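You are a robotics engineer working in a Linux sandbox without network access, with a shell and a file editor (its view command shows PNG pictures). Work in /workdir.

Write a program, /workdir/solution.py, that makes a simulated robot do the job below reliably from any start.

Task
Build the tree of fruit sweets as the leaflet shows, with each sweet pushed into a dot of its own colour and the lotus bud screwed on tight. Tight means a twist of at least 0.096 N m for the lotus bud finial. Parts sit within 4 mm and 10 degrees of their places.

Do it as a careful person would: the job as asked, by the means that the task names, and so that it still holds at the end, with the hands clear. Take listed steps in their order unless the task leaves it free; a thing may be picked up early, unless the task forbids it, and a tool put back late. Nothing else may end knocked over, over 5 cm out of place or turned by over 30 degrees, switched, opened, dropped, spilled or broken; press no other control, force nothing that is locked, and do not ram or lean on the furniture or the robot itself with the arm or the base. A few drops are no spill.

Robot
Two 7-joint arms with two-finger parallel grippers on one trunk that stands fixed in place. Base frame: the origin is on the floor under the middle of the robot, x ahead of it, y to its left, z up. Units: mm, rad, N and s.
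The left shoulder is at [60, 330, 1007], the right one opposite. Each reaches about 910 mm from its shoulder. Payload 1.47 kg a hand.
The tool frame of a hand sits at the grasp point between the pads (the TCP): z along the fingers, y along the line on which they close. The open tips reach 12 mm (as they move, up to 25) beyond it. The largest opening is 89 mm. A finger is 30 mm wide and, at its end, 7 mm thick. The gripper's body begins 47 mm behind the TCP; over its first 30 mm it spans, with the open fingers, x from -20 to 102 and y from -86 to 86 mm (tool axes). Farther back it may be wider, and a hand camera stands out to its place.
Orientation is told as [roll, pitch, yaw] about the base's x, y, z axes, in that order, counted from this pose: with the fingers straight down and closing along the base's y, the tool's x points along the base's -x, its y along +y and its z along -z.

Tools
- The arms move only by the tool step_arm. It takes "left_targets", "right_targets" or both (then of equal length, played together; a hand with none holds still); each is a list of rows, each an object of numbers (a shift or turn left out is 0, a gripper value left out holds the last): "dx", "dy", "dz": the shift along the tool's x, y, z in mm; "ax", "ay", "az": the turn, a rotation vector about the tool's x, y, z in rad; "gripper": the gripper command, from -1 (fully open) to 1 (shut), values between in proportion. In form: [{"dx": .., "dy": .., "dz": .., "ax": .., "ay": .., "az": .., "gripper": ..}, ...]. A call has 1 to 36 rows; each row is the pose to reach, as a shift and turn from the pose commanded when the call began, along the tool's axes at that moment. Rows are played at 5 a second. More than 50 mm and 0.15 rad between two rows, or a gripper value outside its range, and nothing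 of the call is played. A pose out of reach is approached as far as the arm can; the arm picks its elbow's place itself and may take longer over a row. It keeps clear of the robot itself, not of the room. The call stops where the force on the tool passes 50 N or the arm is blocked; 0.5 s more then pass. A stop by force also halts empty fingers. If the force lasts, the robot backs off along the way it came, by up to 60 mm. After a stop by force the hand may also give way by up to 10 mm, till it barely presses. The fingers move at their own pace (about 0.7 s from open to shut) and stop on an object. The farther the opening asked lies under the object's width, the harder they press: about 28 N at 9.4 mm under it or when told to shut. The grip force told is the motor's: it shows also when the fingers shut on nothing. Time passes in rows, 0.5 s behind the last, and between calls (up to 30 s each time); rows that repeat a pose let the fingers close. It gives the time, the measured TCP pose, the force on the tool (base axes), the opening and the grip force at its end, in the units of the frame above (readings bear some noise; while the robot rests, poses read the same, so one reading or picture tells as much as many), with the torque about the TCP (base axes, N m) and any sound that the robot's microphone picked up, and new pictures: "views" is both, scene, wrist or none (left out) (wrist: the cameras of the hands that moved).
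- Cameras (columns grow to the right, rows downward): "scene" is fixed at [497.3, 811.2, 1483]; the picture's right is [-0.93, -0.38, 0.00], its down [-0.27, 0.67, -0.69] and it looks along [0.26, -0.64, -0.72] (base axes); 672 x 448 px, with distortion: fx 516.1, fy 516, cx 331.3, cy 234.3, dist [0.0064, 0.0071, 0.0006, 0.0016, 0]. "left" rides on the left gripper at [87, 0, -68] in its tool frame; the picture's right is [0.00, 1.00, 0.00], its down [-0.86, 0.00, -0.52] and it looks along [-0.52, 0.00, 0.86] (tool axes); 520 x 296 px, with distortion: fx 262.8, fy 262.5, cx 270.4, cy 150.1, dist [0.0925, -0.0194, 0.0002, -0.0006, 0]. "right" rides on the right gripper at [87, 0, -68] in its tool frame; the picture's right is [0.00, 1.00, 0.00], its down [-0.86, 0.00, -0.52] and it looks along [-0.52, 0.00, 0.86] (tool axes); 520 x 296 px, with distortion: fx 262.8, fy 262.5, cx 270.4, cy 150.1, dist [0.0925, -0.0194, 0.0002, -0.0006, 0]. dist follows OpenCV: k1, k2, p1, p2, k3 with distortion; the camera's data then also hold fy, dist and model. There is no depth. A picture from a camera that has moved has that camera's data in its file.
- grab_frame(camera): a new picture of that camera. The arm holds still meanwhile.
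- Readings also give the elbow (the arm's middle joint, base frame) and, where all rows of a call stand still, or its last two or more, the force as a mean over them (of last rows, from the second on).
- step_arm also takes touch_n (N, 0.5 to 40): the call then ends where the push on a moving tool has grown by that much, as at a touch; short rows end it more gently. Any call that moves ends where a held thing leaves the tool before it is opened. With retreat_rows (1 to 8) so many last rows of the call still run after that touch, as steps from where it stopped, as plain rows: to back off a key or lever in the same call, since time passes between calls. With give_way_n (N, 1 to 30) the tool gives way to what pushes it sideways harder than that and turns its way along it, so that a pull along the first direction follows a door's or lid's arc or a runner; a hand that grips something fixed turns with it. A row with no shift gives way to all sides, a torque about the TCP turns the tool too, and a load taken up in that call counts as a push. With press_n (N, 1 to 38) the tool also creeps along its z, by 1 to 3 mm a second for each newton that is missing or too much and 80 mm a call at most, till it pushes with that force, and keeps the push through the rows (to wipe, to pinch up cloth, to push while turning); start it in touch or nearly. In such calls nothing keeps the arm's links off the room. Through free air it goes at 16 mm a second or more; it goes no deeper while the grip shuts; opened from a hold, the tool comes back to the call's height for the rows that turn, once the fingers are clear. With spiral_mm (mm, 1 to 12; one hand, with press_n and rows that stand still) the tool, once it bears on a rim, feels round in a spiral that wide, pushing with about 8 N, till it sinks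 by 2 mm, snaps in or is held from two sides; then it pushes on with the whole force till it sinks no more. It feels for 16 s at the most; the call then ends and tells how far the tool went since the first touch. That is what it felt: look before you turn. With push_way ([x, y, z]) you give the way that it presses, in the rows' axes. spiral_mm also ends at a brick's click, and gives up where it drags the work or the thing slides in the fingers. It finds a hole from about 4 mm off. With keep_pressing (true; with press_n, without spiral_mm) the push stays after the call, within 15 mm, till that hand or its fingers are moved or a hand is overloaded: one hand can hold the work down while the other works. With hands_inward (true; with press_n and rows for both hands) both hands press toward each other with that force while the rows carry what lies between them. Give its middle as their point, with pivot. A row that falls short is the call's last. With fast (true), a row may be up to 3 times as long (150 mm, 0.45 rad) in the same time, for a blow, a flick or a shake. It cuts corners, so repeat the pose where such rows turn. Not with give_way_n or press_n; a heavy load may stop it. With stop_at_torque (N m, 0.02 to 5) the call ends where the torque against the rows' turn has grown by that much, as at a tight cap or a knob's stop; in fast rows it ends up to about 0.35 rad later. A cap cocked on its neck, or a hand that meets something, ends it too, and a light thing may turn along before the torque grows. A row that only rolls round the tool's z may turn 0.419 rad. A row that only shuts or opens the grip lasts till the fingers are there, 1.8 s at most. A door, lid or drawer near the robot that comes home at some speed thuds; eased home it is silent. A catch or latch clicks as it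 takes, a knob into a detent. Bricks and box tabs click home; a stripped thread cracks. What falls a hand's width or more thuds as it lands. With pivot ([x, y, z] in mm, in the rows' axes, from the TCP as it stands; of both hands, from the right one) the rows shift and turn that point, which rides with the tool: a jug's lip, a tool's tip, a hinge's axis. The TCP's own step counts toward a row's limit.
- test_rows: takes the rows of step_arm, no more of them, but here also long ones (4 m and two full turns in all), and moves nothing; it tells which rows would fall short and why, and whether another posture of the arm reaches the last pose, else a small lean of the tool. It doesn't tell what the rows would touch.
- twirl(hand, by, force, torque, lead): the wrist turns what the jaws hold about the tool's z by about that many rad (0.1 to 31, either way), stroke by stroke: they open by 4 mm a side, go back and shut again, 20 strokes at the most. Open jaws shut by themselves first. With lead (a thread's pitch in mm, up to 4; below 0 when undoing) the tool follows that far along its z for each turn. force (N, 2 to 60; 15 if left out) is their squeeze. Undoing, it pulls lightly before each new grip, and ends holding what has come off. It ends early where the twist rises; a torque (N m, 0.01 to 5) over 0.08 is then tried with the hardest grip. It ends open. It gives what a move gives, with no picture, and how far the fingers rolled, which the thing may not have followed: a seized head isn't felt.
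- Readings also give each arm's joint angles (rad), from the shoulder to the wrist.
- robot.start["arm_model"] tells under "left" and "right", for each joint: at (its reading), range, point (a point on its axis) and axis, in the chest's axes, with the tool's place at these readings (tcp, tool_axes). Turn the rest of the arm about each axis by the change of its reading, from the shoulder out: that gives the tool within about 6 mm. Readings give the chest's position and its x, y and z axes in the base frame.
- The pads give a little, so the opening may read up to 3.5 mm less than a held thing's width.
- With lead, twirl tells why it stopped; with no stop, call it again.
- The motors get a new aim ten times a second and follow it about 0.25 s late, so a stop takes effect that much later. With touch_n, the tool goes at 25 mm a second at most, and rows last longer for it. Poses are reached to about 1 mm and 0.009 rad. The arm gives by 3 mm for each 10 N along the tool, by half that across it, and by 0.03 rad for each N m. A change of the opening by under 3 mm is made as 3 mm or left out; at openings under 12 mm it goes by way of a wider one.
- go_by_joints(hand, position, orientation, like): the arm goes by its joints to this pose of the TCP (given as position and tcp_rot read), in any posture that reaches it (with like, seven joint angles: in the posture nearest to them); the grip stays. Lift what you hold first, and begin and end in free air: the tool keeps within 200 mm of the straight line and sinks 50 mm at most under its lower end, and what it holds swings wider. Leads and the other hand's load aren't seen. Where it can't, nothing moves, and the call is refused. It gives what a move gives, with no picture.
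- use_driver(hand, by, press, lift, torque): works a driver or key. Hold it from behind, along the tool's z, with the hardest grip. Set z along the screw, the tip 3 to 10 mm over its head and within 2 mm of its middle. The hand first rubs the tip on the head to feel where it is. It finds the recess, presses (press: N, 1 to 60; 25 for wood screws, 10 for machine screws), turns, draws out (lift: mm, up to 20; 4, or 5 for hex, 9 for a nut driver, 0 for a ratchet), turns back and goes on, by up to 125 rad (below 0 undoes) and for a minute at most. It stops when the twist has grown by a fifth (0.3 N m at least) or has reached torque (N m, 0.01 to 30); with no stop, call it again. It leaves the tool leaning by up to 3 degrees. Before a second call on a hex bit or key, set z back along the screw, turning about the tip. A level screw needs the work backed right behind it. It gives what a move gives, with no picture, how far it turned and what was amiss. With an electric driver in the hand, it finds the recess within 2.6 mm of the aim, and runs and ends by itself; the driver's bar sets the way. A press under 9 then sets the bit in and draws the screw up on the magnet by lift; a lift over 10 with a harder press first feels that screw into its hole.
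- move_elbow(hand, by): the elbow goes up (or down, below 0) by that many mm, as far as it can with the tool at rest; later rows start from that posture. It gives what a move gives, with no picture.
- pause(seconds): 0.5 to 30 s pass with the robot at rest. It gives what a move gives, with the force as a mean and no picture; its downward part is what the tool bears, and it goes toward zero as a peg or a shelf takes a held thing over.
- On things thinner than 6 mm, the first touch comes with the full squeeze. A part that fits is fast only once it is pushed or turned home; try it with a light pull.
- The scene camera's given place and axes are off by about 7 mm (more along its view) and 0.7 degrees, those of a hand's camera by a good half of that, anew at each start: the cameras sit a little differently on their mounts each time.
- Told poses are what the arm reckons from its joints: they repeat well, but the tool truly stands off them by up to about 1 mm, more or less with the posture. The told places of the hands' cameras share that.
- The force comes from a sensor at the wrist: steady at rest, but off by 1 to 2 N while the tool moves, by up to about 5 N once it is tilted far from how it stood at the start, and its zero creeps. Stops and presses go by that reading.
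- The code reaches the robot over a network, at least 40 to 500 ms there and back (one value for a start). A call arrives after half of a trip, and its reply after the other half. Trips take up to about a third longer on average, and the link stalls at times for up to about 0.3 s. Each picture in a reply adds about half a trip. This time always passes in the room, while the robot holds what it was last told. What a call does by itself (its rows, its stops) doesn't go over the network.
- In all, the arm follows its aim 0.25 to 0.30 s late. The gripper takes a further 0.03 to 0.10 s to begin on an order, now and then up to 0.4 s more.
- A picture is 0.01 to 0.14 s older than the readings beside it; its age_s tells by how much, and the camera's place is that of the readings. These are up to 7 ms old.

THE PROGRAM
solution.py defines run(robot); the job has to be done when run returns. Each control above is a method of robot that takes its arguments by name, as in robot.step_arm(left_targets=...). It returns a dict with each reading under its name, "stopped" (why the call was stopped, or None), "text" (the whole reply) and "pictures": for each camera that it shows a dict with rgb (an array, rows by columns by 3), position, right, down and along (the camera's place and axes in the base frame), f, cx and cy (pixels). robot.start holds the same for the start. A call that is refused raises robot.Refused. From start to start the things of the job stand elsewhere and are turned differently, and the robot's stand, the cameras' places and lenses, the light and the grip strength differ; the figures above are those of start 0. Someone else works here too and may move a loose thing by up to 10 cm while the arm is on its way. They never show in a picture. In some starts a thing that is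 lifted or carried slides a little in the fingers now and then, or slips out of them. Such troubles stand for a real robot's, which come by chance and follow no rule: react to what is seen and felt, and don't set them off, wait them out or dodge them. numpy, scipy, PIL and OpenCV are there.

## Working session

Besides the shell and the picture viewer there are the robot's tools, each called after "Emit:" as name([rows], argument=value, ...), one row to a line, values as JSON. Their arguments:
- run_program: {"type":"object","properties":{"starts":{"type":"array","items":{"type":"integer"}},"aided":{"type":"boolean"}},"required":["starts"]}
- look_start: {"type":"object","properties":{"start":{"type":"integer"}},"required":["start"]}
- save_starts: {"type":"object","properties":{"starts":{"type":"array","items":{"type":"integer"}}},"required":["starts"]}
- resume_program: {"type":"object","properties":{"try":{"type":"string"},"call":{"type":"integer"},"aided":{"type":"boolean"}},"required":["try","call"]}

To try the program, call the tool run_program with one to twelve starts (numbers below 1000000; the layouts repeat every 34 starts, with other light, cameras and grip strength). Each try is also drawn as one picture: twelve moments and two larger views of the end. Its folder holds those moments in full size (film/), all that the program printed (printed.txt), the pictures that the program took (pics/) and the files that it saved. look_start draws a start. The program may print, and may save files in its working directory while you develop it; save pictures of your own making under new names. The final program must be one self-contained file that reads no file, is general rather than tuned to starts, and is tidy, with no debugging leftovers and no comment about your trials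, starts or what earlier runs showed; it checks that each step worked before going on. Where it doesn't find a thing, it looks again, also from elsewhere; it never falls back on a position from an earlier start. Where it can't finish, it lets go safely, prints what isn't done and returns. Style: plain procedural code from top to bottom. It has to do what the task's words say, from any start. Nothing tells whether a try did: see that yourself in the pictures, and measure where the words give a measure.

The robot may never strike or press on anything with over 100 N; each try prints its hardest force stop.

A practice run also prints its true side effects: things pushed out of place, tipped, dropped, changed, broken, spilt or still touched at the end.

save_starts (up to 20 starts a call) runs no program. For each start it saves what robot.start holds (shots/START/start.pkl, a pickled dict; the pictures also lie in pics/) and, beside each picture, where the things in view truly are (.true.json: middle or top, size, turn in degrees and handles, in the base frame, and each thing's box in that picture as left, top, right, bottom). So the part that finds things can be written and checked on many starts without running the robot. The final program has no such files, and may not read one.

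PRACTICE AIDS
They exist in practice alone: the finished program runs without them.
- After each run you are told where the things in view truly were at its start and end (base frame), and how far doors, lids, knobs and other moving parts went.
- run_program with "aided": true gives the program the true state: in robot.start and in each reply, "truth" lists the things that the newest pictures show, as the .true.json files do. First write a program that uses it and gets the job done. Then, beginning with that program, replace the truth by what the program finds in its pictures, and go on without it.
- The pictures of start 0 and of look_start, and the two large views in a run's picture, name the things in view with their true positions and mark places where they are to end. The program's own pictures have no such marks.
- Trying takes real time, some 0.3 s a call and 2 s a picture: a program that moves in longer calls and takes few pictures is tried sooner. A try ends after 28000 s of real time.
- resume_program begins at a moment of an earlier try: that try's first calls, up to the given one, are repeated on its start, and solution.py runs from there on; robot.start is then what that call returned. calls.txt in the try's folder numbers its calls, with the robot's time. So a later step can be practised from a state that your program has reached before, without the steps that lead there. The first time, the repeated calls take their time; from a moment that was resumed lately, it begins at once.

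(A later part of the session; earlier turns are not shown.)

Emit:
run_program(starts=[100,101,102,103,104,105,106,107,108,109,110,111], aided=true)

```text
start 100: the program ran to its end; ended at 674 s after 360 calls; force stops 0; side effects: none; picture: runs/016_start100/film.png
truly, at the start (base frame, mm): gold pedestal middle [713.0, 169.0, 752.0], turned -72.0 degrees; large leaf tier middle [791.0, 403.0, 757.0], turned -102.0 degrees; mango sweet middle [629.0, -82.0, 751.0], turned -95.0 degrees; chilli sweet middle [669.0, -129.0, 754.0], turned -95.0 degrees; mango sweet middle [578.0, -165.0, 751.0], turned -95.0 degrees; chilli sweet middle [622.0, -169.0, 754.0], turned -95.0 degrees; mango sweet middle [586.0, -78.0, 751.0], turned -95.0 degrees; chilli sweet middle [662.0, -217.0, 754.0], turned -95.0 degrees; medium leaf tier middle [795.0, -63.0, 757.0], turned -86.0 degrees; orange sweet middle [633.0, -38.0, 746.0], turned -95.0 degrees; mangosteen sweet middle [673.0, -85.0, 747.0], turned -95.0 degrees; orange sweet middle [618.0, -213.0, 746.0], turned -95.0 degrees; mangosteen sweet middle [582.0, -122.0, 747.0], turned -95.0 degrees; orange sweet middle [677.0, -41.0, 746.0], turned -95.0 degrees; mangosteen sweet middle [574.0, -209.0, 747.0], turned -95.0 degrees; small leaf tier middle [584.0, 323.0, 756.0], turned -94.0 degrees
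truly, at the end (base frame, mm): gold pedestal middle [610.0, 141.0, 752.0], turned -72.0 degrees; large leaf tier middle [610.0, 141.0, 808.0], turned -70.0 degrees; mango sweet middle [548.0, 194.0, 797.0], turned -108.0 degrees; chilli sweet middle [533.0, 113.0, 800.0], turned -61.0 degrees; mango sweet middle [596.0, 60.0, 797.0], turned -110.0 degrees; chilli sweet middle [624.0, 222.0, 799.0], turned -72.0 degrees; mango sweet middle [687.0, 169.0, 796.0], turned -29.0 degrees; chilli sweet middle [673.0, 88.0, 799.0], turned -70.0 degrees; medium leaf tier middle [610.0, 140.0, 868.0], turned -69.0 degrees; orange sweet middle [644.0, 182.0, 851.0], turned -39.0 degrees; mangosteen sweet middle [577.0, 100.0, 853.0], turned 142.0 degrees; orange sweet middle [618.0, -213.0, 746.0], turned -95.0 degrees; mangosteen sweet middle [663.0, 132.0, 852.0], turned -71.0 degrees; orange sweet middle [677.0, -42.0, 746.0], turned -95.0 degrees; mangosteen sweet middle [706.0, 408.0, 733.0], turned 100.0 degrees; small leaf tier middle [582.0, 323.0, 756.0], turned -94.0 degrees
Not done: the fallen mangosteen cannot be stood up. Missing from the tree: small tier, the tightened bud and 6
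real 1799 calls 360

start 101: the program ran to its end; ended at 915 s after 375 calls; force stops 0; side effects: none; picture: runs/016_start101/film.png
truly, at the start (base frame, mm): gold pedestal middle [712.0, 144.0, 752.0], turned -75.0 degrees; large leaf tier middle [787.0, 363.0, 756.0], turned -81.0 degrees; mango sweet middle [634.0, -80.0, 751.0], turned -96.0 degrees; chilli sweet middle [673.0, -128.0, 754.0], turned -96.0 degrees; mango sweet middle [581.0, -163.0, 751.0], turned -96.0 degrees; chilli sweet middle [625.0, -168.0, 754.0], turned -96.0 degrees; mango sweet middle [590.0, -75.0, 751.0], turned -96.0 degrees; chilli sweet middle [664.0, -216.0, 754.0], turned -96.0 degrees; medium leaf tier middle [805.0, -41.0, 757.0], turned -103.0 degrees; orange sweet middle [639.0, -36.0, 746.0], turned -96.0 degrees; mangosteen sweet middle [678.0, -85.0, 747.0], turned -96.0 degrees; orange sweet middle [620.0, -211.0, 746.0], turned -96.0 degrees; mangosteen sweet middle [586.0, -119.0, 747.0], turned -96.0 degrees; orange sweet middle [682.0, -41.0, 746.0], turned -96.0 degrees; mangosteen sweet middle [577.0, -207.0, 747.0], turned -96.0 degrees; small leaf tier middle [595.0, 326.0, 756.0], turned -97.0 degrees
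truly, at the end (base frame, mm): large leaf tier middle [610.0, 124.0, 808.0], turned -77.0 degrees; mango sweet middle [554.0, 184.0, 797.0], turned -106.0 degrees; chilli sweet middle [530.0, 106.0, 800.0], turned -67.0 degrees; mango sweet middle [586.0, 45.0, 797.0], turned -108.0 degrees; chilli sweet middle [634.0, 202.0, 799.0], turned -79.0 degrees; mango sweet middle [690.0, 142.0, 796.0], turned -61.0 degrees; chilli sweet middle [666.0, 64.0, 799.0], turned -76.0 degrees; medium leaf tier middle [610.0, 124.0, 868.0], turned -80.0 degrees; orange sweet middle [650.0, 158.0, 851.0], turned -50.0 degrees; orange sweet middle [560.0, 143.0, 851.0], turned -96.0 degrees; mangosteen sweet middle [659.0, 106.0, 852.0], turned -79.0 degrees; orange sweet middle [619.0, 73.0, 851.0], turned -123.0 degrees; mangosteen sweet middle [570.0, 90.0, 852.0], turned -79.0 degrees; small leaf tier middle [610.0, 124.0, 928.0], turned -79.0 degrees; rose apple sweet middle [599.0, 93.0, 914.0], turned -47.0 degrees; rose apple sweet middle [643.0, 130.0, 914.0], turned -62.0 degrees
Done: the tree is built and the bud is tight.
real 3146 calls 375

start 102: the program ran to its end; ended at 962 s after 355 calls; force stops 0; side effects: none; picture: runs/016_start102/film.png
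truly, at the start (base frame, mm): gold pedestal middle [762.0, 177.0, 752.0], turned -78.0 degrees; large leaf tier middle [779.0, 398.0, 756.0], turned -90.0 degrees; mango sweet middle [623.0, -17.0, 751.0], turned -88.0 degrees; chilli sweet middle [668.0, -60.0, 754.0], turned -88.0 degrees; mango sweet middle [581.0, -107.0, 751.0], turned -88.0 degrees; chilli sweet middle [625.0, -105.0, 754.0], turned -88.0 degrees; mango sweet middle [579.0, -19.0, 751.0], turned -88.0 degrees; chilli sweet middle [671.0, -148.0, 754.0], turned -88.0 degrees; medium leaf tier middle [808.0, -13.0, 757.0], turned -101.0 degrees; orange sweet middle [622.0, 27.0, 746.0], turned -88.0 degrees; mangosteen sweet middle [667.0, -16.0, 747.0], turned -88.0 degrees; orange sweet middle [627.0, -149.0, 746.0], turned -88.0 degrees; mangosteen sweet middle [580.0, -63.0, 747.0], turned -88.0 degrees; orange sweet middle [666.0, 28.0, 746.0], turned -88.0 degrees; mangosteen sweet middle [583.0, -151.0, 747.0], turned -88.0 degrees; small leaf tier middle [589.0, 361.0, 756.0], turned -95.0 degrees
truly, at the end (base frame, mm): gold pedestal middle [609.0, 196.0, 752.0], turned -76.0 degrees; large leaf tier middle [609.0, 196.0, 808.0], turned -79.0 degrees; mango sweet middle [582.0, 118.0, 797.0], turned -114.0 degrees; chilli sweet middle [663.0, 133.0, 799.0], turned -101.0 degrees; mango sweet middle [690.0, 211.0, 796.0], turned -54.0 degrees; chilli sweet middle [636.0, 273.0, 799.0], turned -84.0 degrees; mango sweet middle [555.0, 257.0, 797.0], turned -22.0 degrees; medium leaf tier middle [609.0, 196.0, 868.0], turned -82.0 degrees; orange sweet middle [650.0, 228.0, 851.0], turned -55.0 degrees; mangosteen sweet middle [658.0, 176.0, 852.0], turned -58.0 degrees; orange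 sweet middle [617.0, 144.0, 851.0], turned -104.0 degrees; mangosteen sweet middle [601.0, 247.0, 852.0], turned -103.0 degrees; orange sweet middle [560.0, 215.0, 851.0], turned -77.0 degrees; mangosteen sweet middle [568.0, 163.0, 852.0], turned -46.0 degrees; small leaf tier middle [609.0, 196.0, 928.0], turned -82.0 degrees; rose apple sweet middle [596.0, 164.0, 914.0], turned 10.0 degrees
Done: the tree is built and the bud is tight.
real 3332 calls 355

start 103: the program ran to its end; ended at 841 s after 360 calls; force stops 0; side effects: none; picture: runs/016_start103/film.png
truly, at the start (base frame, mm): gold pedestal middle [747.0, 145.0, 752.0], turned -119.0 degrees; large leaf tier middle [795.0, 374.0, 756.0], turned -83.0 degrees; mango sweet middle [618.0, -97.0, 751.0], turned -94.0 degrees; chilli sweet middle [659.0, -143.0, 754.0], turned -94.0 degrees; mango sweet middle [568.0, -182.0, 751.0], turned -94.0 degrees; chilli sweet middle [612.0, -184.0, 754.0], turned -94.0 degrees; mango sweet middle [574.0, -94.0, 751.0], turned -94.0 degrees; chilli sweet middle [653.0, -231.0, 754.0], turned -94.0 degrees; medium leaf tier middle [852.0, -58.0, 757.0], turned -89.0 degrees; orange sweet middle [620.0, -53.0, 746.0], turned -94.0 degrees; mangosteen sweet middle [661.0, -100.0, 747.0], turned -94.0 degrees; orange sweet middle [609.0, -228.0, 746.0], turned -94.0 degrees; mangosteen sweet middle [571.0, -138.0, 747.0], turned -94.0 degrees; orange sweet middle [664.0, -56.0, 746.0], turned -94.0 degrees; mangosteen sweet middle [565.0, -226.0, 747.0], turned -94.0 degrees; small leaf tier middle [617.0, 318.0, 756.0], turned -90.0 degrees
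truly, at the end (base frame, mm): gold pedestal middle [595.0, 119.0, 752.0], turned -121.0 degrees; large leaf tier middle [595.0, 119.0, 808.0], turned -124.0 degrees; mango sweet middle [663.0, 72.0, 796.0], turned -114.0 degrees; chilli sweet middle [589.0, 37.0, 799.0], turned -69.0 degrees; mango sweet middle [521.0, 83.0, 797.0], turned -103.0 degrees; chilli sweet middle [669.0, 155.0, 799.0], turned -86.0 degrees; mango sweet middle [600.0, 200.0, 797.0], turned -25.0 degrees; chilli sweet middle [526.0, 164.0, 800.0], turned -57.0 degrees; medium leaf tier middle [595.0, 119.0, 868.0], turned -127.0 degrees; orange sweet middle [647.0, 112.0, 851.0], turned -82.0 degrees; mangosteen sweet middle [543.0, 125.0, 852.0], turned -87.0 degrees; orange sweet middle [563.0, 77.0, 851.0], turned -66.0 degrees; mangosteen sweet middle [626.0, 161.0, 852.0], turned -27.0 degrees; orange sweet middle [574.0, 167.0, 851.0], turned -72.0 degrees; mangosteen sweet middle [616.0, 71.0, 852.0], turned -27.0 degrees; small leaf tier middle [595.0, 118.0, 928.0], turned -126.0 degrees
Done: the tree is built and the bud is tight.
real 2837 calls 360

start 104: the program ran to its end; ended at 408 s after 214 calls; force stops 0; side effects: none; picture: runs/016_start104/film.png
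truly, at the start (base frame, mm): gold pedestal middle [743.0, 161.0, 752.0], turned -69.0 degrees; large leaf tier middle [783.0, 395.0, 756.0], turned -87.0 degrees; mango sweet middle [633.0, -61.0, 751.0], turned -94.0 degrees; chilli sweet middle [674.0, -108.0, 754.0], turned -94.0 degrees; mango sweet middle [583.0, -145.0, 751.0], turned -94.0 degrees; chilli sweet middle [627.0, -149.0, 754.0], turned -94.0 degrees; mango sweet middle [589.0, -58.0, 751.0], turned -94.0 degrees; chilli sweet middle [667.0, -196.0, 754.0], turned -94.0 degrees; medium leaf tier middle [827.0, -52.0, 757.0], turned -88.0 degrees; orange sweet middle [637.0, -17.0, 746.0], turned -94.0 degrees; mangosteen sweet middle [677.0, -64.0, 747.0], turned -94.0 degrees; orange sweet middle [623.0, -193.0, 746.0], turned -94.0 degrees; mangosteen sweet middle [586.0, -102.0, 747.0], turned -94.0 degrees; orange sweet middle [681.0, -21.0, 746.0], turned -94.0 degrees; mangosteen sweet middle [579.0, -189.0, 747.0], turned -94.0 degrees; small leaf tier middle [587.0, 334.0, 756.0], turned -84.0 degrees
truly, at the end (base frame, mm): 
Not done: no hand can get at the fallen mangosteen. Missing from the tree: small tier, the tightened bud and 7
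real 1210 calls 214

start 105: the program ran to its end; ended at 1023 s after 441 calls; force stops 0; side effects: none; picture: runs/016_start105/film.png
truly, at the start (base frame, mm): gold pedestal middle [723.0, 166.0, 752.0], turned -88.0 degrees; large leaf tier middle [788.0, 405.0, 757.0], turned -98.0 degrees; mango sweet middle [605.0, -67.0, 751.0], turned -86.0 degrees; chilli sweet middle [651.0, -108.0, 754.0], turned -86.0 degrees; mango sweet middle [566.0, -158.0, 751.0], turned -86.0 degrees; chilli sweet middle [610.0, -155.0, 754.0], turned -86.0 degrees; mango sweet middle [561.0, -70.0, 751.0], turned -86.0 degrees; chilli sweet middle [657.0, -196.0, 754.0], turned -86.0 degrees; medium leaf tier middle [844.0, -70.0, 757.0], turned -108.0 degrees; orange sweet middle [602.0, -23.0, 746.0], turned -86.0 degrees; mangosteen sweet middle [648.0, -64.0, 747.0], turned -86.0 degrees; orange sweet middle [613.0, -199.0, 746.0], turned -86.0 degrees; mangosteen sweet middle [564.0, -114.0, 747.0], turned -86.0 degrees; orange sweet middle [645.0, -20.0, 746.0], turned -86.0 degrees; mangosteen sweet middle [569.0, -201.0, 747.0], turned -86.0 degrees; small leaf tier middle [596.0, 320.0, 756.0], turned -101.0 degrees
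truly, at the end (base frame, mm): large leaf tier middle [599.0, 146.0, 808.0], turned -88.0 degrees; mango sweet middle [561.0, 73.0, 797.0], turned -61.0 degrees; chilli sweet middle [637.0, 218.0, 799.0], turned -78.0 degrees; mango sweet middle [681.0, 149.0, 796.0], turned -34.0 degrees; chilli sweet middle [643.0, 76.0, 799.0], turned -69.0 degrees; medium leaf tier middle [599.0, 146.0, 868.0], turned -91.0 degrees; orange sweet middle [645.0, 171.0, 851.0], turned -54.0 degrees; mangosteen sweet middle [644.0, 119.0, 852.0], turned -71.0 degrees; orange sweet middle [599.0, 93.0, 851.0], turned -45.0 degrees; mangosteen sweet middle [599.0, 198.0, 852.0], turned -101.0 degrees; small leaf tier middle [599.0, 146.0, 928.0], turned -91.0 degrees; rose apple sweet middle [581.0, 117.0, 914.0], turned -55.0 degrees; rose apple sweet middle [633.0, 145.0, 914.0], turned -61.0 degrees; rose apple sweet middle [583.0, 176.0, 914.0], turned -103.0 degrees; lotus bud finial middle [599.0, 146.0, 976.0], turned -143.0 degrees
Done: the tree is built and the bud is tight.
real 3976 calls 441

start 106: the program ran to its end; ended at 640 s after 325 calls; force stops 0; side effects: chup sweet on the floor; picture: runs/016_start106/film.png
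truly, at the start (base frame, mm): gold pedestal middle [742.0, 152.0, 752.0], turned -93.0 degrees; large leaf tier middle [778.0, 363.0, 756.0], turned -93.0 degrees; mango sweet middle [604.0, -108.0, 751.0], turned -85.0 degrees; chilli sweet middle [652.0, -147.0, 754.0], turned -85.0 degrees; mango sweet middle [568.0, -199.0, 751.0], turned -85.0 degrees; chilli sweet middle [612.0, -195.0, 754.0], turned -85.0 degrees; mango sweet middle [560.0, -112.0, 751.0], turned -85.0 degrees; chilli sweet middle [660.0, -235.0, 754.0], turned -85.0 degrees; medium leaf tier middle [804.0, -47.0, 757.0], turned -97.0 degrees; orange sweet middle [599.0, -64.0, 746.0], turned -85.0 degrees; mangosteen sweet middle [647.0, -103.0, 747.0], turned -85.0 degrees; orange sweet middle [616.0, -239.0, 746.0], turned -85.0 degrees; mangosteen sweet middle [564.0, -156.0, 747.0], turned -85.0 degrees; orange sweet middle [643.0, -60.0, 746.0], turned -85.0 degrees; mangosteen sweet middle [572.0, -243.0, 747.0], turned -85.0 degrees; small leaf tier middle [600.0, 346.0, 756.0], turned -88.0 degrees
truly, at the end (base frame, mm): gold pedestal middle [591.0, 108.0, 752.0], turned -90.0 degrees; large leaf tier middle [592.0, 108.0, 808.0], turned -89.0 degrees; mango sweet middle [552.0, 36.0, 797.0], turned -53.0 degrees; mango sweet middle [549.0, 179.0, 797.0], turned -45.0 degrees; chilli sweet middle [631.0, 180.0, 799.0], turned -59.0 degrees; mango sweet middle [674.0, 109.0, 796.0], turned -64.0 degrees; chilli sweet middle [634.0, 38.0, 799.0], turned -62.0 degrees; medium leaf tier middle [592.0, 108.0, 868.0], turned -89.0 degrees; orange sweet middle [637.0, 136.0, 851.0], turned -53.0 degrees; mangosteen sweet middle [637.0, 82.0, 852.0], turned -63.0 degrees; orange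 sweet middle [593.0, 55.0, 851.0], turned -35.0 degrees; mangosteen sweet middle [591.0, 161.0, 852.0], turned -110.0 degrees; orange sweet middle [545.0, 134.0, 852.0], turned 48.0 degrees; mangosteen sweet middle [243.0, -108.0, 18.0], turned 58.0 degrees; small leaf tier middle [600.0, 346.0, 756.0], turned -88.0 degrees; rose apple sweet middle [655.0, -191.0, 749.0], turned -85.0 degrees
Not done: the mangosteen has fallen out of sight. Missing from the tree: small tier, the tightened bud and 4 s
real 1898 calls 325

start 107: the program ran to its end; ended at 464 s after 232 calls; force stops 0; side effects: none; picture: runs/016_start107/film.png
truly, at the start (base frame, mm): gold pedestal middle [714.0, 140.0, 752.0], turned -54.0 degrees; large leaf tier middle [790.0, 363.0, 756.0], turned -91.0 degrees; mango sweet middle [617.0, -48.0, 751.0], turned -83.0 degrees; chilli sweet middle [666.0, -86.0, 754.0], turned -83.0 degrees; mango sweet middle [585.0, -141.0, 751.0], turned -83.0 degrees; chilli sweet middle [628.0, -135.0, 754.0], turned -83.0 degrees; mango sweet middle [574.0, -53.0, 751.0], turned -83.0 degrees; chilli sweet middle [677.0, -173.0, 754.0], turned -83.0 degrees; medium leaf tier middle [794.0, -121.0, 757.0], turned -85.0 degrees; orange sweet middle [612.0, -4.0, 746.0], turned -83.0 degrees; mangosteen sweet middle [661.0, -42.0, 747.0], turned -83.0 degrees; orange sweet middle [634.0, -179.0, 746.0], turned -83.0 degrees; mangosteen sweet middle [579.0, -97.0, 747.0], turned -83.0 degrees; orange sweet middle [655.0, 1.0, 746.0], turned -83.0 degrees; mangosteen sweet middle [590.0, -184.0, 747.0], turned -83.0 degrees; small leaf tier middle [601.0, 340.0, 756.0], turned -103.0 degrees
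truly, at the end (base frame, mm): large leaf tier middle [605.0, 171.0, 808.0], turned -53.0 degrees; mango sweet middle [615.0, 89.0, 797.0], turned -115.0 degrees; chilli sweet middle [680.0, 138.0, 799.0], turned -57.0 degrees; mango sweet middle [670.0, 220.0, 796.0], turned -22.0 degrees; chilli sweet middle [539.0, 122.0, 800.0], turned -54.0 degrees; medium leaf tier middle [605.0, 171.0, 868.0], turned -54.0 degrees; orange sweet middle [626.0, 219.0, 851.0], turned -19.0 degrees; mangosteen sweet middle [712.0, 295.0, 739.0], turned -37.0 degrees; orange sweet middle [634.0, -179.0, 746.0], turned -83.0 degrees; mangosteen sweet middle [657.0, 176.0, 852.0], turned -63.0 degrees; orange sweet middle [655.0, 1.0, 746.0], turned -83.0 degrees; mangosteen sweet middle [590.0, -184.0, 747.0], turned -83.0 degrees; small leaf tier middle [601.0, 340.0, 756.0], turned -103.0 degrees; rose apple sweet middle [672.0, -130.0, 749.0], turned -83.0 degrees; rose apple sweet middle [568.0, -10.0, 749.0], turned -83.0 degrees; rose apple sweet middle [623.0, -91.0, 749.0], turned -83.0 degrees
Not done: the mangosteen has fallen out of sight. Missing from the tree: small tier, the tightened bud and 7 s
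real 1321 calls 232

start 108: the program ran to its end; ended at 801 s after 353 calls; force stops 0; side effects: none; picture: runs/016_start108/film.png
truly, at the start (base frame, mm): gold pedestal middle [745.0, 166.0, 752.0], turned -91.0 degrees; large leaf tier middle [794.0, 403.0, 757.0], turned -101.0 degrees; mango sweet middle [605.0, -83.0, 751.0], turned -87.0 degrees; chilli sweet middle [652.0, -124.0, 754.0], turned -87.0 degrees; mango sweet middle [566.0, -173.0, 751.0], turned -87.0 degrees; chilli sweet middle [610.0, -171.0, 754.0], turned -87.0 degrees; mango sweet middle [561.0, -85.0, 751.0], turned -87.0 degrees; chilli sweet middle [656.0, -212.0, 754.0], turned -87.0 degrees; medium leaf tier middle [785.0, -111.0, 757.0], turned -99.0 degrees; orange sweet middle [603.0, -39.0, 746.0], turned -87.0 degrees; mangosteen sweet middle [649.0, -81.0, 747.0], turned -87.0 degrees; orange sweet middle [612.0, -215.0, 746.0], turned -87.0 degrees; mangosteen sweet middle [564.0, -129.0, 747.0], turned -87.0 degrees; orange sweet middle [647.0, -37.0, 746.0], turned -87.0 degrees; mangosteen sweet middle [568.0, -217.0, 747.0], turned -87.0 degrees; small leaf tier middle [593.0, 335.0, 756.0], turned -75.0 degrees
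truly, at the end (base frame, mm): large leaf tier middle [587.0, 137.0, 808.0], turned -92.0 degrees; mango sweet middle [548.0, 209.0, 797.0], turned -103.0 degrees; chilli sweet middle [505.0, 139.0, 800.0], turned -57.0 degrees; mango sweet middle [544.0, 68.0, 797.0], turned -112.0 degrees; chilli sweet middle [630.0, 208.0, 799.0], turned -88.0 degrees; mango sweet middle [669.0, 135.0, 796.0], turned -35.0 degrees; chilli sweet middle [626.0, 65.0, 799.0], turned -69.0 degrees; medium leaf tier middle [587.0, 137.0, 868.0], turned -95.0 degrees; orange sweet middle [634.0, 160.0, 851.0], turned -52.0 degrees; mangosteen sweet middle [630.0, 108.0, 852.0], turned -73.0 degrees; orange sweet middle [583.0, 85.0, 851.0], turned -49.0 degrees; mangosteen sweet middle [591.0, 190.0, 852.0], turned -117.0 degrees; orange sweet middle [544.0, 168.0, 851.0], turned -75.0 degrees; mangosteen sweet middle [539.0, 115.0, 852.0], turned -71.0 degrees; small leaf tier middle [587.0, 137.0, 928.0], turned -95.0 degrees; rose apple sweet middle [568.0, 110.0, 914.0], turned -55.0 degrees
Done: the tree is built and the bud is tight.
real 2796 calls 353

start 109: the program ran to its end; ended at 1016 s after 505 calls; force stops 0; side effects: none; picture: runs/016_start109/film.png
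truly, at the start (base frame, mm): gold pedestal middle [753.0, 176.0, 752.0], turned -87.0 degrees; large leaf tier middle [795.0, 387.0, 756.0], turned -93.0 degrees; mango sweet middle [600.0, -73.0, 751.0], turned -93.0 degrees; chilli sweet middle [642.0, -119.0, 754.0], turned -93.0 degrees; mango sweet middle [552.0, -159.0, 751.0], turned -93.0 degrees; chilli sweet middle [596.0, -161.0, 754.0], turned -93.0 degrees; mango sweet middle [556.0, -71.0, 751.0], turned -93.0 degrees; chilli sweet middle [638.0, -206.0, 754.0], turned -93.0 degrees; medium leaf tier middle [812.0, -41.0, 757.0], turned -96.0 degrees; orange sweet middle [602.0, -29.0, 746.0], turned -93.0 degrees; mangosteen sweet middle [644.0, -75.0, 747.0], turned -93.0 degrees; orange sweet middle [594.0, -204.0, 746.0], turned -93.0 degrees; mangosteen sweet middle [554.0, -115.0, 747.0], turned -93.0 degrees; orange sweet middle [646.0, -31.0, 746.0], turned -93.0 degrees; mangosteen sweet middle [550.0, -202.0, 747.0], turned -93.0 degrees; small leaf tier middle [593.0, 328.0, 756.0], turned -106.0 degrees
truly, at the end (base frame, mm): large leaf tier middle [592.0, 147.0, 808.0], turned -87.0 degrees; mango sweet middle [547.0, 215.0, 796.0], turned -104.0 degrees; chilli sweet middle [511.0, 142.0, 800.0], turned -58.0 degrees; mango sweet middle [674.0, 151.0, 796.0], turned -57.0 degrees; chilli sweet middle [629.0, 221.0, 799.0], turned -73.0 degrees; mango sweet middle [555.0, 73.0, 797.0], turned -64.0 degrees; chilli sweet middle [638.0, 78.0, 799.0], turned -69.0 degrees; medium leaf tier middle [592.0, 147.0, 868.0], turned -87.0 degrees; orange sweet middle [636.0, 175.0, 851.0], turned -58.0 degrees; mangosteen sweet middle [639.0, 122.0, 852.0], turned -64.0 degrees; orange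 sweet middle [594.0, 94.0, 851.0], turned -42.0 degrees; mangosteen sweet middle [589.0, 199.0, 852.0], turned -107.0 degrees; orange sweet middle [545.0, 170.0, 852.0], turned -80.0 degrees; mangosteen sweet middle [548.0, 118.0, 853.0], turned -61.0 degrees; small leaf tier middle [718.0, 264.0, 756.0], turned -75.0 degrees; rose apple sweet middle [709.0, 232.0, 743.0], turned -38.0 degrees
Not done: no hand can get at the fallen bud. Missing from the tree: the tightened bud and 0 sweets.
real 3189 calls 505

start 110: the program ran to its end; ended at 934 s after 353 calls; force stops 0; side effects: none; picture: runs/016_start110/film.png
truly, at the start (base frame, mm): gold pedestal middle [703.0, 128.0, 752.0], turned -61.0 degrees; large leaf tier middle [783.0, 409.0, 756.0], turned -89.0 degrees; mango sweet middle [612.0, -75.0, 751.0], turned -82.0 degrees; chilli sweet middle [662.0, -112.0, 754.0], turned -82.0 degrees; mango sweet middle [581.0, -168.0, 751.0], turned -82.0 degrees; chilli sweet middle [625.0, -162.0, 754.0], turned -82.0 degrees; mango sweet middle [569.0, -81.0, 751.0], turned -82.0 degrees; chilli sweet middle [675.0, -199.0, 754.0], turned -82.0 degrees; medium leaf tier middle [813.0, -111.0, 757.0], turned -88.0 degrees; orange sweet middle [606.0, -31.0, 746.0], turned -82.0 degrees; mangosteen sweet middle [656.0, -68.0, 747.0], turned -82.0 degrees; orange sweet middle [631.0, -205.0, 746.0], turned -82.0 degrees; mangosteen sweet middle [575.0, -124.0, 747.0], turned -82.0 degrees; orange sweet middle [649.0, -25.0, 746.0], turned -82.0 degrees; mangosteen sweet middle [588.0, -212.0, 747.0], turned -82.0 degrees; small leaf tier middle [600.0, 304.0, 756.0], turned -76.0 degrees
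truly, at the end (base frame, mm): gold pedestal middle [643.0, 146.0, 752.0], turned -61.0 degrees; large leaf tier middle [643.0, 146.0, 808.0], turned -64.0 degrees; mango sweet middle [575.0, 193.0, 797.0], turned -107.0 degrees; chilli sweet middle [649.0, 229.0, 799.0], turned -40.0 degrees; mango sweet middle [638.0, 65.0, 796.0], turned -60.0 degrees; chilli sweet middle [711.0, 101.0, 799.0], turned -43.0 degrees; mango sweet middle [717.0, 182.0, 796.0], turned -59.0 degrees; chilli sweet middle [570.0, 111.0, 800.0], turned -58.0 degrees; medium leaf tier middle [643.0, 146.0, 868.0], turned -67.0 degrees; orange sweet middle [675.0, 188.0, 851.0], turned -31.0 degrees; orange sweet middle [591.0, 153.0, 851.0], turned -79.0 degrees; mangosteen sweet middle [695.0, 140.0, 852.0], turned -67.0 degrees; orange sweet middle [664.0, 98.0, 851.0], turned -83.0 degrees; mangosteen sweet middle [612.0, 104.0, 852.0], turned -65.0 degrees; small leaf tier middle [643.0, 146.0, 928.0], turned -66.0 degrees; rose apple sweet middle [640.0, 113.0, 914.0], turned -17.0 degrees
Done: the tree is built and the bud is tight.
real 3026 calls 353

start 111: the program ran to its end; ended at 927 s after 395 calls; force stops 0; side effects: none; picture: runs/016_start111/film.png
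truly, at the start (base frame, mm): gold pedestal middle [753.0, 191.0, 752.0], turned -109.0 degrees; large leaf tier middle [768.0, 446.0, 756.0], turned -89.0 degrees; mango sweet middle [605.0, -36.0, 751.0], turned -95.0 degrees; chilli sweet middle [645.0, -83.0, 754.0], turned -95.0 degrees; mango sweet middle [554.0, -120.0, 751.0], turned -95.0 degrees; chilli sweet middle [598.0, -124.0, 754.0], turned -95.0 degrees; mango sweet middle [561.0, -32.0, 751.0], turned -95.0 degrees; chilli sweet middle [638.0, -171.0, 754.0], turned -95.0 degrees; medium leaf tier middle [779.0, -7.0, 757.0], turned -104.0 degrees; orange sweet middle [608.0, 8.0, 746.0], turned -95.0 degrees; mangosteen sweet middle [649.0, -39.0, 747.0], turned -95.0 degrees; orange sweet middle [595.0, -167.0, 746.0], turned -95.0 degrees; mangosteen sweet middle [558.0, -76.0, 747.0], turned -95.0 degrees; orange sweet middle [652.0, 5.0, 746.0], turned -95.0 degrees; mangosteen sweet middle [551.0, -164.0, 747.0], turned -95.0 degrees; small leaf tier middle [597.0, 248.0, 756.0], turned -96.0 degrees
truly, at the end (base frame, mm): gold pedestal middle [586.0, 191.0, 752.0], turned -109.0 degrees; large leaf tier middle [586.0, 191.0, 808.0], turned -112.0 degrees; mango sweet middle [522.0, 141.0, 797.0], turned -44.0 degrees; chilli sweet middle [597.0, 111.0, 799.0], turned -63.0 degrees; mango sweet middle [575.0, 272.0, 797.0], turned -43.0 degrees; chilli sweet middle [650.0, 242.0, 799.0], turned -88.0 degrees; mango sweet middle [662.0, 160.0, 796.0], turned -58.0 degrees; chilli sweet middle [509.0, 222.0, 800.0], turned -56.0 degrees; medium leaf tier middle [586.0, 191.0, 868.0], turned -115.0 degrees; orange sweet middle [638.0, 196.0, 851.0], turned -79.0 degrees; mangosteen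 sweet middle [616.0, 148.0, 852.0], turned -85.0 degrees; orange sweet middle [564.0, 143.0, 851.0], turned 173.0 degrees; mangosteen sweet middle [608.0, 239.0, 852.0], turned -16.0 degrees; orange sweet middle [555.0, 234.0, 851.0], turned -62.0 degrees; mangosteen sweet middle [534.0, 186.0, 852.0], turned -70.0 degrees; small leaf tier middle [586.0, 191.0, 928.0], turned -114.0 degrees
Done: the tree is built and the bud is tight.
real 3136 calls 395
```

```bash
cd /workdir; for s in 100 101 102 103 104 105 106 107 108 109 110 111; do echo "== $s: $(grep -c 'left the tool' runs/016_start$s/dev.txt) slips; $(grep -h '= settle False\|= planted False\|^> recover' runs/016_start$s/dev.txt | cut -c1-30 | tr '\n' ';')"; done; for s in 100 104 106 107; do n=$(grep -n -m1 "^> recover" runs/016_start$s/dev.txt | cut -d: -f1); echo "=== $s"; sed -n "$((n-24)),$((n))p" runs/016_start$s/dev.txt | cut -c1-175; done
```

```text
== 100: 0 slips;   = settle False purple left t;  = planted False purple;> recover real 1073;  = settle False purple left t;  = planted False purple;> recover real 1333;
== 101: 0 slips;   = settle False purple left t;  = planted False purple;> recover real 1146;
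== 102: 0 slips; 
== 103: 0 slips; 
== 104: 0 slips;   = settle False purple left t;  = planted False purple;> recover real 1139;
== 105: 0 slips; 
== 106: 0 slips;   = settle False orange left t;  = planted False orange;> recover real 1177;  = settle False orange left t;  = planted False orange;  = planted False purple;> recover real 1805;
== 107: 0 slips;   = settle False purple left t;  = planted False purple;> recover real 1161;
== 108: 0 slips; 
== 109: 0 slips;   = settle False bud left tilt;> recover real 2461;
== 110: 0 slips; 
== 111: 0 slips;   = settle False orange right ;  = planted False orange;> recover real 1410;
=== 100
> measured_in block real 961
  = True [ 626.4 -125.1  720. ] -4.3 err [1.  0.3]
  #190 357.2 l 3 [674.7 -85.5 809.2] [  0.1  13.7 128.8] F [-0.1, 0.0, 0.3] T 0.0 w 35.2 0.1  
  #191 359.6 l 9 [674.8 -85.5 772.1] [  0.1  13.7 128.8] F [-0.1, 0.0, 0.4] T 0.01 w 35.2 0.2 touch 
  #192 360.6 l 1 [674.8 -85.5 772.2] [  0.1  13.7 128.8] F [0.0, 0.1, 0.5] T 0.0 w 24.0 28.3  
> plant ('medium tier', 1) real 974
  #193 362.0 l 4 [674.7 -85.9 792.3] [  0.1  13.7 128.8] F [-0.2, 0.0, -0.1] T 0.0 w 24.0 28.2  
  #194 367.2 l 23 [634.1  52.  913.5] [ -0.1  13.7 129.9] F [-0.2, -0.1, 0.3] T 0.01 w 24.0 28.2  
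  #195 371.1 l 16 [594.4 189.8 936.9] [ -0.2  13.5 130.9] F [-0.1, 0.0, 0.2] T 0.01 w 24.0 27.9  
  #196 look left [mangosteen sweet [594.0, 191.0, 913.0] yaw -93.0 tilt 0 foot 893.0]
> measured_in medium tier real 1009
  = True [610.7 141.5 832. ] 20.3 err [0.7 0.5] 0.3 foot 832.0
> settle real 1009
  #197 372.7 l 4 [593.4 188.7 900.8] [ -0.1  14.  131.4] F [-0.1, -0.1, -0.1] T 0.01 w 24.0 27.7  
  #198 375.9 l 13 [594.  190.8 872.9] [ -0.1  13.9 131. ] F [-1.3, 2.2, 3.0] T 0.01 w 24.0 27.9 touch 
  = settle False purple left tilt 14
> put_away real 1030
> set_down real 1030
  #199 377.4 l 4 [593.3 190.  892.4] [ -0.1  13.9 130.9] F [0.0, -0.1, -0.1] T 0.0 w 24.0 27.9  
  #200 382.6 l 23 [697.4 288.6 809.5] [   0.1   13.8 -166.9] F [0.0, 0.3, 0.2] T 0.0 w 24.0 27.5  
  #201 386.8 l 23 [697.7 287.8 763.9] [   0.1   13.7 -166.4] F [-0.2, 0.3, 1.0] T 0.01 w 24.0 27.9 touch stopped in row 18 (left hand): the force on the tool changed by as muc
  #202 387.8 l 1 [697.7 287.8 763.8] [   0.1   13.6 -166.4] F [0.0, 0.3, 0.5] T 0.01 w 35.8 0.0  
  #203 389.2 l 4 [697.6 287.7 824.1] [   0.1   13.7 -166.3] F [0.1, 0.1, 0.2] T 0.01 w 35.8 0.1  
  = planted False purple
> recover real 1073
=== 104
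  = True [ 629.5 -104.4  720. ] 355.3 err [-0.4  0.5]
  #187 348.1 l 3 [ 579.5 -188.9  809.2] [ -0.1   9.2 143.3] F [-0.8, 0.3, 0.1] T -0.02 w 35.3 0.0  
  #188 350.4 l 9 [ 579.1 -189.1  770.3] [ -0.1   9.2 143.8] F [-0.9, 0.2, 0.0] T -0.02 w 35.3 0.1 touch 
  #189 351.4 l 1 [ 579.2 -189.2  770.5] [ -0.1   9.2 143.8] F [-0.7, 0.4, 0.2] T -0.03 w 24.8 28.1  
> plant ('medium tier', 1) real 1029
  #190 352.8 l 4 [ 579.3 -189.1  790.3] [ -0.1   9.2 143.8] F [-0.6, 0.4, -0.2] T -0.02 w 24.8 27.4  
  #191 358.0 l 23 [587.8  22.8 870.5] [  0.2   9.1 141.4] F [-0.7, 0.4, 0.0] T -0.02 w 24.8 27.8  
  #192 363.2 l 23 [595.3 187.8 953.3] [  0.    9.4 139.3] F [-0.9, 0.3, 0.0] T -0.02 w 24.8 27.6  
  #193 364.2 l 2 [594.9 187.1 935.8] [  0.1   9.3 139.4] F [-0.8, 0.4, 0.0] T -0.02 w 24.8 27.8  
  #194 look left [mangosteen sweet [595.0, 187.0, 912.0] yaw -99.0 tilt 0 foot 893.0]
> measured_in medium tier real 1070
  = True [612.7 139.1 832. ] 21.2 err [-0.3  0.1] 0.2 foot 832.0
> settle real 1070
  #195 365.7 l 4 [594.8 187.5 899.7] [  0.1   9.3 139.4] F [-0.9, 0.4, 0.0] T -0.01 w 24.8 28.2  
  #196 369.0 l 13 [594.6 188.8 872.2] [  0.1   9.3 139.3] F [-0.7, 0.7, 1.0] T -0.02 w 24.8 27.9 touch stopped in row 13 (left hand): the force on the tool changed by as much 
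  = settle False purple left tilt 9
> put_away real 1095
> set_down real 1095
  #197 370.4 l 4 [595.4 188.7 892. ] [  0.1   9.3 139.4] F [-0.8, 0.6, -0.1] T -0.02 w 24.8 27.7  
  #198 375.2 l 21 [696.7 280.5 809.1] [  -0.3    9.3 -167.3] F [-0.7, 0.5, 0.0] T -0.05 w 24.8 28.2  
  #199 379.5 l 23 [697.1 280.5 762.6] [  -0.3    9.3 -167.3] F [-0.7, 0.4, 0.1] T -0.04 w 24.8 27.8 touch stopped in row 19 (left hand): the force on the tool changed by as mu
  #200 380.5 l 1 [696.  280.4 762.6] [  -0.3    9.3 -167.3] F [-0.6, 0.6, -0.1] T -0.04 w 35.3 0.1  
  #201 381.9 l 4 [696.8 280.7 822.6] [   0.3    9.1 -167.2] F [-0.7, 0.7, 0.2] T -0.04 w 35.3 0.1  
  = planted False purple
> recover real 1139
=== 106
> measured_in block real 1061
  = True [ 606.7 -151.9  720. ] 5.7 err [-0.6 -0.5]
  #192 366.8 l 3 [642.2 -60.3 807.7] [ -0.1   4.3 146.2] F [0.0, 0.0, 0.5] T 0.0 w 35.3 0.0  
  #193 369.2 l 9 [643.  -59.8 769.9] [  0.1   4.7 146.3] F [-0.1, 0.2, 0.4] T 0.0 w 35.3 0.0 touch 
  #194 370.3 l 1 [642.9 -59.9 770. ] [  0.2   4.7 146.2] F [0.0, 0.0, 0.7] T -0.01 w 22.1 26.6  
> plant ('medium tier', 2) real 1074
  #195 371.7 l 4 [642.8 -60.  789.9] [  0.2   4.7 146.2] F [-0.2, 0.3, 0.3] T -0.01 w 22.1 26.8  
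  #196 376.9 l 23 [592.7  34.4 911.8] [ -0.3   4.6 151.9] F [0.1, 0.0, 0.4] T -0.02 w 22.1 26.9  
  #197 380.5 l 15 [545.  130.1 934.4] [ -0.1   4.9 157.3] F [-0.4, 0.3, 0.1] T -0.01 w 22.1 26.7  
  #198 look left [orange sweet [545.0, 130.0, 911.0] yaw -73.0 tilt 0 foot 892.0]
> measured_in medium tier real 1110
  = True [590.7 107.8 832. ] 2.1 err [-0.3 -0.2] 0.1 foot 832.0
> settle real 1110
  #199 382.1 l 4 [544.9 132.3 899.2] [ -0.1   4.8 157.8] F [0.1, 0.1, 0.3] T 0.0 w 22.1 27.1  
  #200 385.3 l 13 [544.6 132.2 870.9] [ -0.1   4.7 157.8] F [-1.3, 1.2, 2.6] T 0.0 w 22.1 26.5 touch 
  = settle False orange left tilt 5
> put_away real 1127
> set_down real 1127
  #201 386.8 l 4 [545.1 132.2 889.8] [  0.3   4.4 157.8] F [-0.1, 0.4, 0.2] T 0.0 w 22.1 27.1  
  #202 391.5 l 20 [672.8 255.8 808.6] [  0.    4.6 172.7] F [-0.1, 0.1, -0.1] T -0.01 w 22.1 26.8  
  #203 395.8 l 23 [673.8 255.8 761.9] [  0.    4.5 172.7] F [-0.1, 0.3, 0.5] T -0.01 w 22.1 27.4 touch stopped in row 19 (left hand): the force on the tool changed by as much 
  #204 396.9 l 1 [672.8 255.2 762.1] [  0.    4.6 172.7] F [0.0, 0.3, 0.1] T 0.0 w 34.4 0.1  
  #205 398.3 l 4 [673.1 255.3 822.3] [  0.    4.6 172.7] F [0.1, 0.3, 0.0] T -0.01 w 34.4 0.1  
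  = planted False orange
> recover real 1177
=== 107
> measured_in block real 1036
  = True [623.9 -91.  720. ] 8.1 err [1.3 0.7]
  #184 358.0 l 3 [661.4 -41.7 807.9] [  0.2   4.5 139.8] F [-0.6, 0.3, 0.1] T -0.01 w 35.1 0.0  
  #185 360.5 l 9 [662.  -41.6 770.6] [  0.2   4.5 139.8] F [-0.2, 0.3, 0.0] T -0.01 w 35.1 0.1 touch 
  #186 361.6 l 1 [662.  -41.6 770.8] [  0.2   4.6 139.8] F [-0.2, 0.1, 0.3] T -0.01 w 24.3 27.6  
> plant ('medium tier', 1) real 1050
  #187 363.1 l 4 [662.  -41.9 791. ] [  0.2   4.6 139.8] F [-0.2, 0.3, -0.1] T -0.02 w 24.3 28.2  
  #188 368.4 l 23 [618.8  86.  911.2] [  0.    4.7 148.9] F [-0.3, 0.2, 0.0] T -0.02 w 24.3 27.9  
  #189 372.5 l 17 [574.9 214.  935.3] [ -0.4   4.4 158.9] F [-0.3, 0.3, 0.0] T -0.02 w 24.3 28.1  
  #190 look left [mangosteen sweet [574.0, 213.0, 912.0] yaw -64.0 tilt 1 foot 892.0]
> measured_in medium tier real 1095
  = True [605.1 172.8 832. ] 35.7 err [1.1 1.8] 0.7 foot 832.0
> settle real 1095
  #191 374.2 l 4 [574.6 215.1 899.5] [ -0.1   4.9 159. ] F [-0.4, 0.3, 0.0] T -0.01 w 24.3 27.7  
  #192 377.5 l 13 [575.  216.4 871.7] [  0.2   4.4 158.6] F [-3.1, 2.8, 3.5] T -0.01 w 24.3 27.6 touch 
  = settle False purple left tilt 5
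> put_away real 1117
> set_down real 1117
  #193 379.0 l 4 [575.3 214.7 890.5] [  0.3   4.6 158.5] F [-0.4, 0.2, -0.2] T -0.01 w 24.3 28.1  
  #194 383.6 l 19 [712.2 296.7 807.3] [  -0.2    4.7 -174.5] F [-0.4, 0.4, -0.3] T -0.01 w 24.3 27.7  
  #195 387.9 l 23 [712.8 296.7 762.8] [  -0.2    4.7 -174.5] F [-0.4, 0.4, 0.4] T -0.02 w 24.3 27.6 touch stopped in row 18 (left hand): the force on the tool changed by as mu
  #196 389.0 l 1 [712.8 296.8 762.7] [  -0.2    4.7 -174.5] F [-0.3, 0.2, 0.0] T -0.02 w 35.9 0.0  
  #197 390.4 l 4 [712.5 296.4 822.9] [   0.2    4.7 -174.5] F [-0.4, 0.4, 0.1] T -0.01 w 35.9 0.1  
  = planted False purple
> recover real 1161
```

```bash
cd /workdir; n=$(grep -n "^> screw_bud" runs/016_start109/dev.txt | cut -d: -f1); sed -n "$((n)),$((n+62))p" runs/016_start109/dev.txt | cut -c1-165 | sed 's/stopped in row/row/'
```

```text
> screw_bud real 1742
  #309 597.0 l 17 [620.1 516.  817.9] [  -0.2   -0.3 -161.7] F [-0.2, 0.1, 0.3] T 0.03 w 45.6 0.0  
  #310 look left
> measured_in bud real 1750
  = True [624.  519.4 720. ] 0.0
  #311 598.4 l 3 [623.3 519.8 796.2] [   0.     0.3 -161.8] F [-0.1, 0.1, 0.3] T 0.0 w 45.6 0.1  
  #312 601.0 l 10 [623.3 519.7 753.1] [   0.     0.3 -161.8] F [-0.2, 0.2, 0.4] T 0.01 w 45.6 0.1 touch 
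  #313 602.2 l 1 [624.3 519.2 753.2] [   0.     0.3 -161.7] F [-0.4, 0.2, 0.2] T 0.01 w 28.8 28.1  
  #314 603.6 l 4 [624.1 519.3 773.1] [   0.     0.3 -161.7] F [-0.2, 0.1, -0.5] T 0.01 w 28.4 27.9  
  #315 608.8 l 23 [603.3 264.1 892.5] [  0.1   0.  172.9] F [-0.5, 0.7, -0.5] T 0.02 w 28.4 28.0  
  #316 614.0 l 23 [ 593.6  144.6 1056. ] [  0.2  -0.2 160.7] F [0.0, -0.1, -0.5] T 0.01 w 28.1 27.9  
  #317 614.8 l 1 [ 593.9  144.8 1056.5] [  0.2  -0.2 160.7] F [0.0, 0.0, -0.4] T 0.01 w 28.1 28.2  
  #318 look left
> measured_in small tier real 1797
  = True [593.3 145.3 892. ] 2.4 err [ 0.3 -0.7] -0.6 foot 892.0
> settle real 1797
  #319 616.5 l 5 [ 593.7  145.9 1007.9] [ -0.3   0.  160.8] F [0.0, -0.2, -0.5] T 0.0 w 28.1 27.8  
  #320 618.0 l 10 [ 594.3  145.2 1006.2] [ -0.3   0.1 160.7] F [0.1, -0.3, 0.5] T 0.02 w 28.1 27.5 touch row 4 (left hand): the force on the tool changed 
  #321 619.0 l 2 [ 593.3  145.9 1009.5] [  0.1  -0.1 160.8] F [0.0, 0.4, -1.7] T 0.02 w 28.1 27.8  
  #322 620.4 l 2 [ 594.8  145.6 1010. ] [  0.4   0.  161.3] F [-0.1, 1.1, -1.1] T 0.01 w 28.1 27.3  
  #323 622.0 l 11 [ 595.5  144.8 1006.4] [  0.2   0.1 161.3] F [0.1, 1.0, 0.4] T 0.02 w 28.1 27.8 touch row 5 (left hand): the force on the tool changed b
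  #324 623.0 l 2 [ 594.8  145.3 1009.7] [  0.2   0.  161.3] F [-0.2, 0.1, -1.5] T 0.0 w 28.1 27.8  
  #325 624.0 l 2 [ 594.1  146.  1010.2] [  0.3   0.1 160.8] F [0.2, -0.4, -1.5] T 0.01 w 28.1 27.9  
  #326 625.6 l 11 [ 594.5  146.5 1006.3] [ -0.1   0.1 160.8] F [-0.1, -0.6, -0.1] T 0.01 w 28.1 27.9 touch row 5 (left hand): the force on the tool change
  #327 626.6 l 2 [ 594.5  146.2 1009.4] [ -0.1   0.1 160.8] F [0.2, -0.3, -1.8] T 0.01 w 28.1 27.5  
  #328 627.6 l 2 [ 593.4  147.2 1010.8] [ -0.3  -0.2 160.8] F [0.2, -0.3, -1.4] T 0.01 w 28.1 28.0  
  #329 629.2 l 11 [ 593.   146.6 1006. ] [ -0.1  -0.1 160.8] F [0.1, -0.5, 0.2] T 0.02 w 28.1 28.0 touch row 5 (left hand): the force on the tool changed 
  #330 630.2 l 2 [ 592.4  147.2 1009.5] [ -0.1  -0.1 160.7] F [0.2, -0.4, -1.7] T 0.01 w 28.1 27.9  
  #331 631.2 l 2 [ 592.1  146.2 1009.9] [ -0.2  -0.1 160.7] F [0.2, -0.2, -1.7] T 0.01 w 28.1 27.5  
  #332 632.9 l 11 [ 592.5  146.2 1005.9] [  0.    0.  161.3] F [0.1, 0.0, 0.3] T 0.01 w 28.1 28.2 touch row 5 (left hand): the force on the tool changed b
  #333 633.9 l 2 [ 591.6  146.9 1009.5] [  0.1   0.  161.3] F [0.2, -0.3, -1.3] T 0.01 w 28.1 27.4  
  #334 634.9 l 2 [ 591.5  144.2 1009.7] [ -0.1   0.  160.6] F [0.6, 1.8, -0.6] T 0.02 w 28.1 27.8  
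  #335 636.6 l 11 [ 591.6  144.9 1006. ] [ -0.1   0.3 160.6] F [0.7, 1.3, -0.1] T 0.03 w 28.1 28.2 touch row 6 (left hand): the force on the tool changed 
  #336 637.6 l 2 [ 591.8  143.9 1009.3] [  0.2   0.  160.6] F [0.2, 1.1, -1.2] T 0.02 w 28.1 28.0  
  #337 638.5 l 2 [ 593.5  142.8 1009.9] [  0.1   0.  161.1] F [-0.1, 0.9, -1.5] T 0.0 w 28.1 28.1  
  #338 640.2 l 11 [ 593.7  143.7 1006.1] [ -0.2   0.2 161.2] F [0.0, 0.5, 0.5] T 0.01 w 28.1 27.8 touch row 5 (left hand): the force on the tool changed b
  #339 641.2 l 2 [ 593.8  143.1 1009.5] [  0.1   0.  161.2] F [0.3, 1.1, -1.8] T 0.0 w 28.1 27.9  
  #340 642.2 l 2 [ 596.5  143.5 1010. ] [  0.5  -0.2 160.6] F [-0.6, 0.5, -0.9] T 0.0 w 28.1 28.0  
  #341 643.9 l 11 [ 596.9  143.  1006.7] [  0.    0.1 160.7] F [-0.5, 0.5, 0.2] T 0.01 w 28.1 28.0 touch row 5 (left hand): the force on the tool changed 
  #342 644.9 l 2 [ 596.2  143.7 1009.9] [  0.    0.  160.7] F [-0.5, 0.3, -1.2] T 0.0 w 28.1 27.7  
  #343 645.9 l 2 [ 597.5  146.6 1010.4] [  0.1  -0.1 161.1] F [-0.5, -0.4, -1.7] T 0.01 w 28.1 28.2  
  #344 647.5 l 11 [ 597.5  145.5 1006.4] [  0.1  -0.1 161.1] F [-0.9, -0.1, 0.4] T 0.01 w 28.1 28.2 touch row 5 (left hand): the force on the tool changed
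  #345 648.5 l 2 [ 597.4  146.  1009.3] [  0.1  -0.1 161.1] F [-0.6, -0.2, -1.8] T 0.02 w 28.1 28.3  
  #346 649.5 l 2 [ 596.3  147.9 1010.5] [ -0.2   0.2 160.6] F [-0.2, -0.8, -0.8] T 0.01 w 28.1 27.9  
  #347 651.1 l 11 [ 596.3  147.3 1006. ] [ -0.2  -0.3 160.6] F [-0.6, -0.6, 0.2] T 0.01 w 28.1 28.2 touch row 5 (left hand): the force on the tool changed
  #348 652.1 l 2 [ 596.2  148.3 1009.3] [ -0.1  -0.3 160.6] F [-0.4, -0.4, -1.4] T 0.01 w 28.1 27.6  
  #349 653.1 l 2 [ 594.7  149.6 1009.9] [  0.1   0.2 161.1] F [0.1, -0.5, -1.6] T 0.02 w 28.1 27.7  
  #350 654.8 l 11 [ 595.1  148.5 1005.9] [  0.1   0.2 161.1] F [-0.4, -0.4, 0.5] T 0.01 w 28.1 27.5 touch row 6 (left hand): the force on the tool changed
  #351 655.9 l 2 [ 594.7  150.4 1009.2] [  0.1  -0.1 161.1] F [0.1, -0.5, -1.6] T 0.02 w 28.1 27.9  
  #352 656.9 l 2 [ 592.9  149.  1010.2] [  0.    0.  161.1] F [0.3, -0.3, -1.3] T 0.01 w 28.1 28.0  
  #353 658.5 l 11 [ 593.1  148.7 1005.8] [  0.    0.  161.1] F [0.6, -0.5, 0.1] T 0.0 w 28.1 27.3 touch row 5 (left hand): the force on the tool changed b
  #354 659.5 l 2 [ 592.4  148.9 1009.6] [  0.1   0.  161.1] F [0.2, -0.7, -1.2] T 0.01 w 28.1 27.5  
  #355 660.5 l 2 [ 590.5  148.7 1009.9] [ -0.3   0.3 160.6] F [0.5, -0.9, -1.6] T 0.01 w 28.1 27.8  
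  #356 662.1 l 11 [ 590.7  149.1 1006.1] [ -0.1   0.  160.7] F [0.8, -0.8, 0.1] T 0.01 w 28.1 27.3 touch row 5 (left hand): the force on the tool changed 
  #357 663.2 l 2 [ 590.3  149.  1009.6] [  0.   -0.1 160.7] F [0.3, -0.6, -1.4] T 0.01 w 28.1 28.1  
  #358 664.1 l 2 [ 589.6  146.4 1009.8] [ -0.2   0.  160.7] F [0.7, 0.6, -0.7] T 0.01 w 28.1 27.9  
  #359 665.8 l 11 [ 590.1  147.1 1006. ] [  0.   -0.1 160.6] F [1.1, 0.6, 0.6] T 0.01 w 28.1 28.5 touch row 5 (left hand): the force on the tool changed b
  #360 666.8 l 2 [ 589.4  146.4 1009.6] [  0.2  -0.2 160.6] F [0.2, 0.4, -1.8] T 0.01 w 28.1 28.4  
  #361 667.7 l 2 [ 589.2  144.4 1010.3] [  0.   -0.1 161.2] F [0.3, 0.7, -1.1] T 0.01 w 28.1 27.7  
  #362 669.4 l 11 [ 589.4  145.  1006.1] [  0.    0.6 161.2] F [1.1, 0.9, 0.5] T 0.0 w 28.1 27.9 touch row 5 (left hand): the force on the tool changed by
  #363 670.4 l 2 [ 588.2  144.1 1009.4] [  0.1   0.4 161.2] F [0.3, 0.6, -1.8] T 0.02 w 28.1 28.1  
  #364 671.4 l 2 [ 590.6  143.  1009.3] [  0.1  -0.4 160.8] F [0.4, 1.0, -1.8] T 0.02 w 28.1 27.6  
  #365 673.0 l 11 [ 591.   143.4 1005.9] [ -0.4  -0.2 160.8] F [1.2, 1.8, 0.2] T 0.03 w 28.1 28.1 touch row 5 (left hand): the force on the tool changed b
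```

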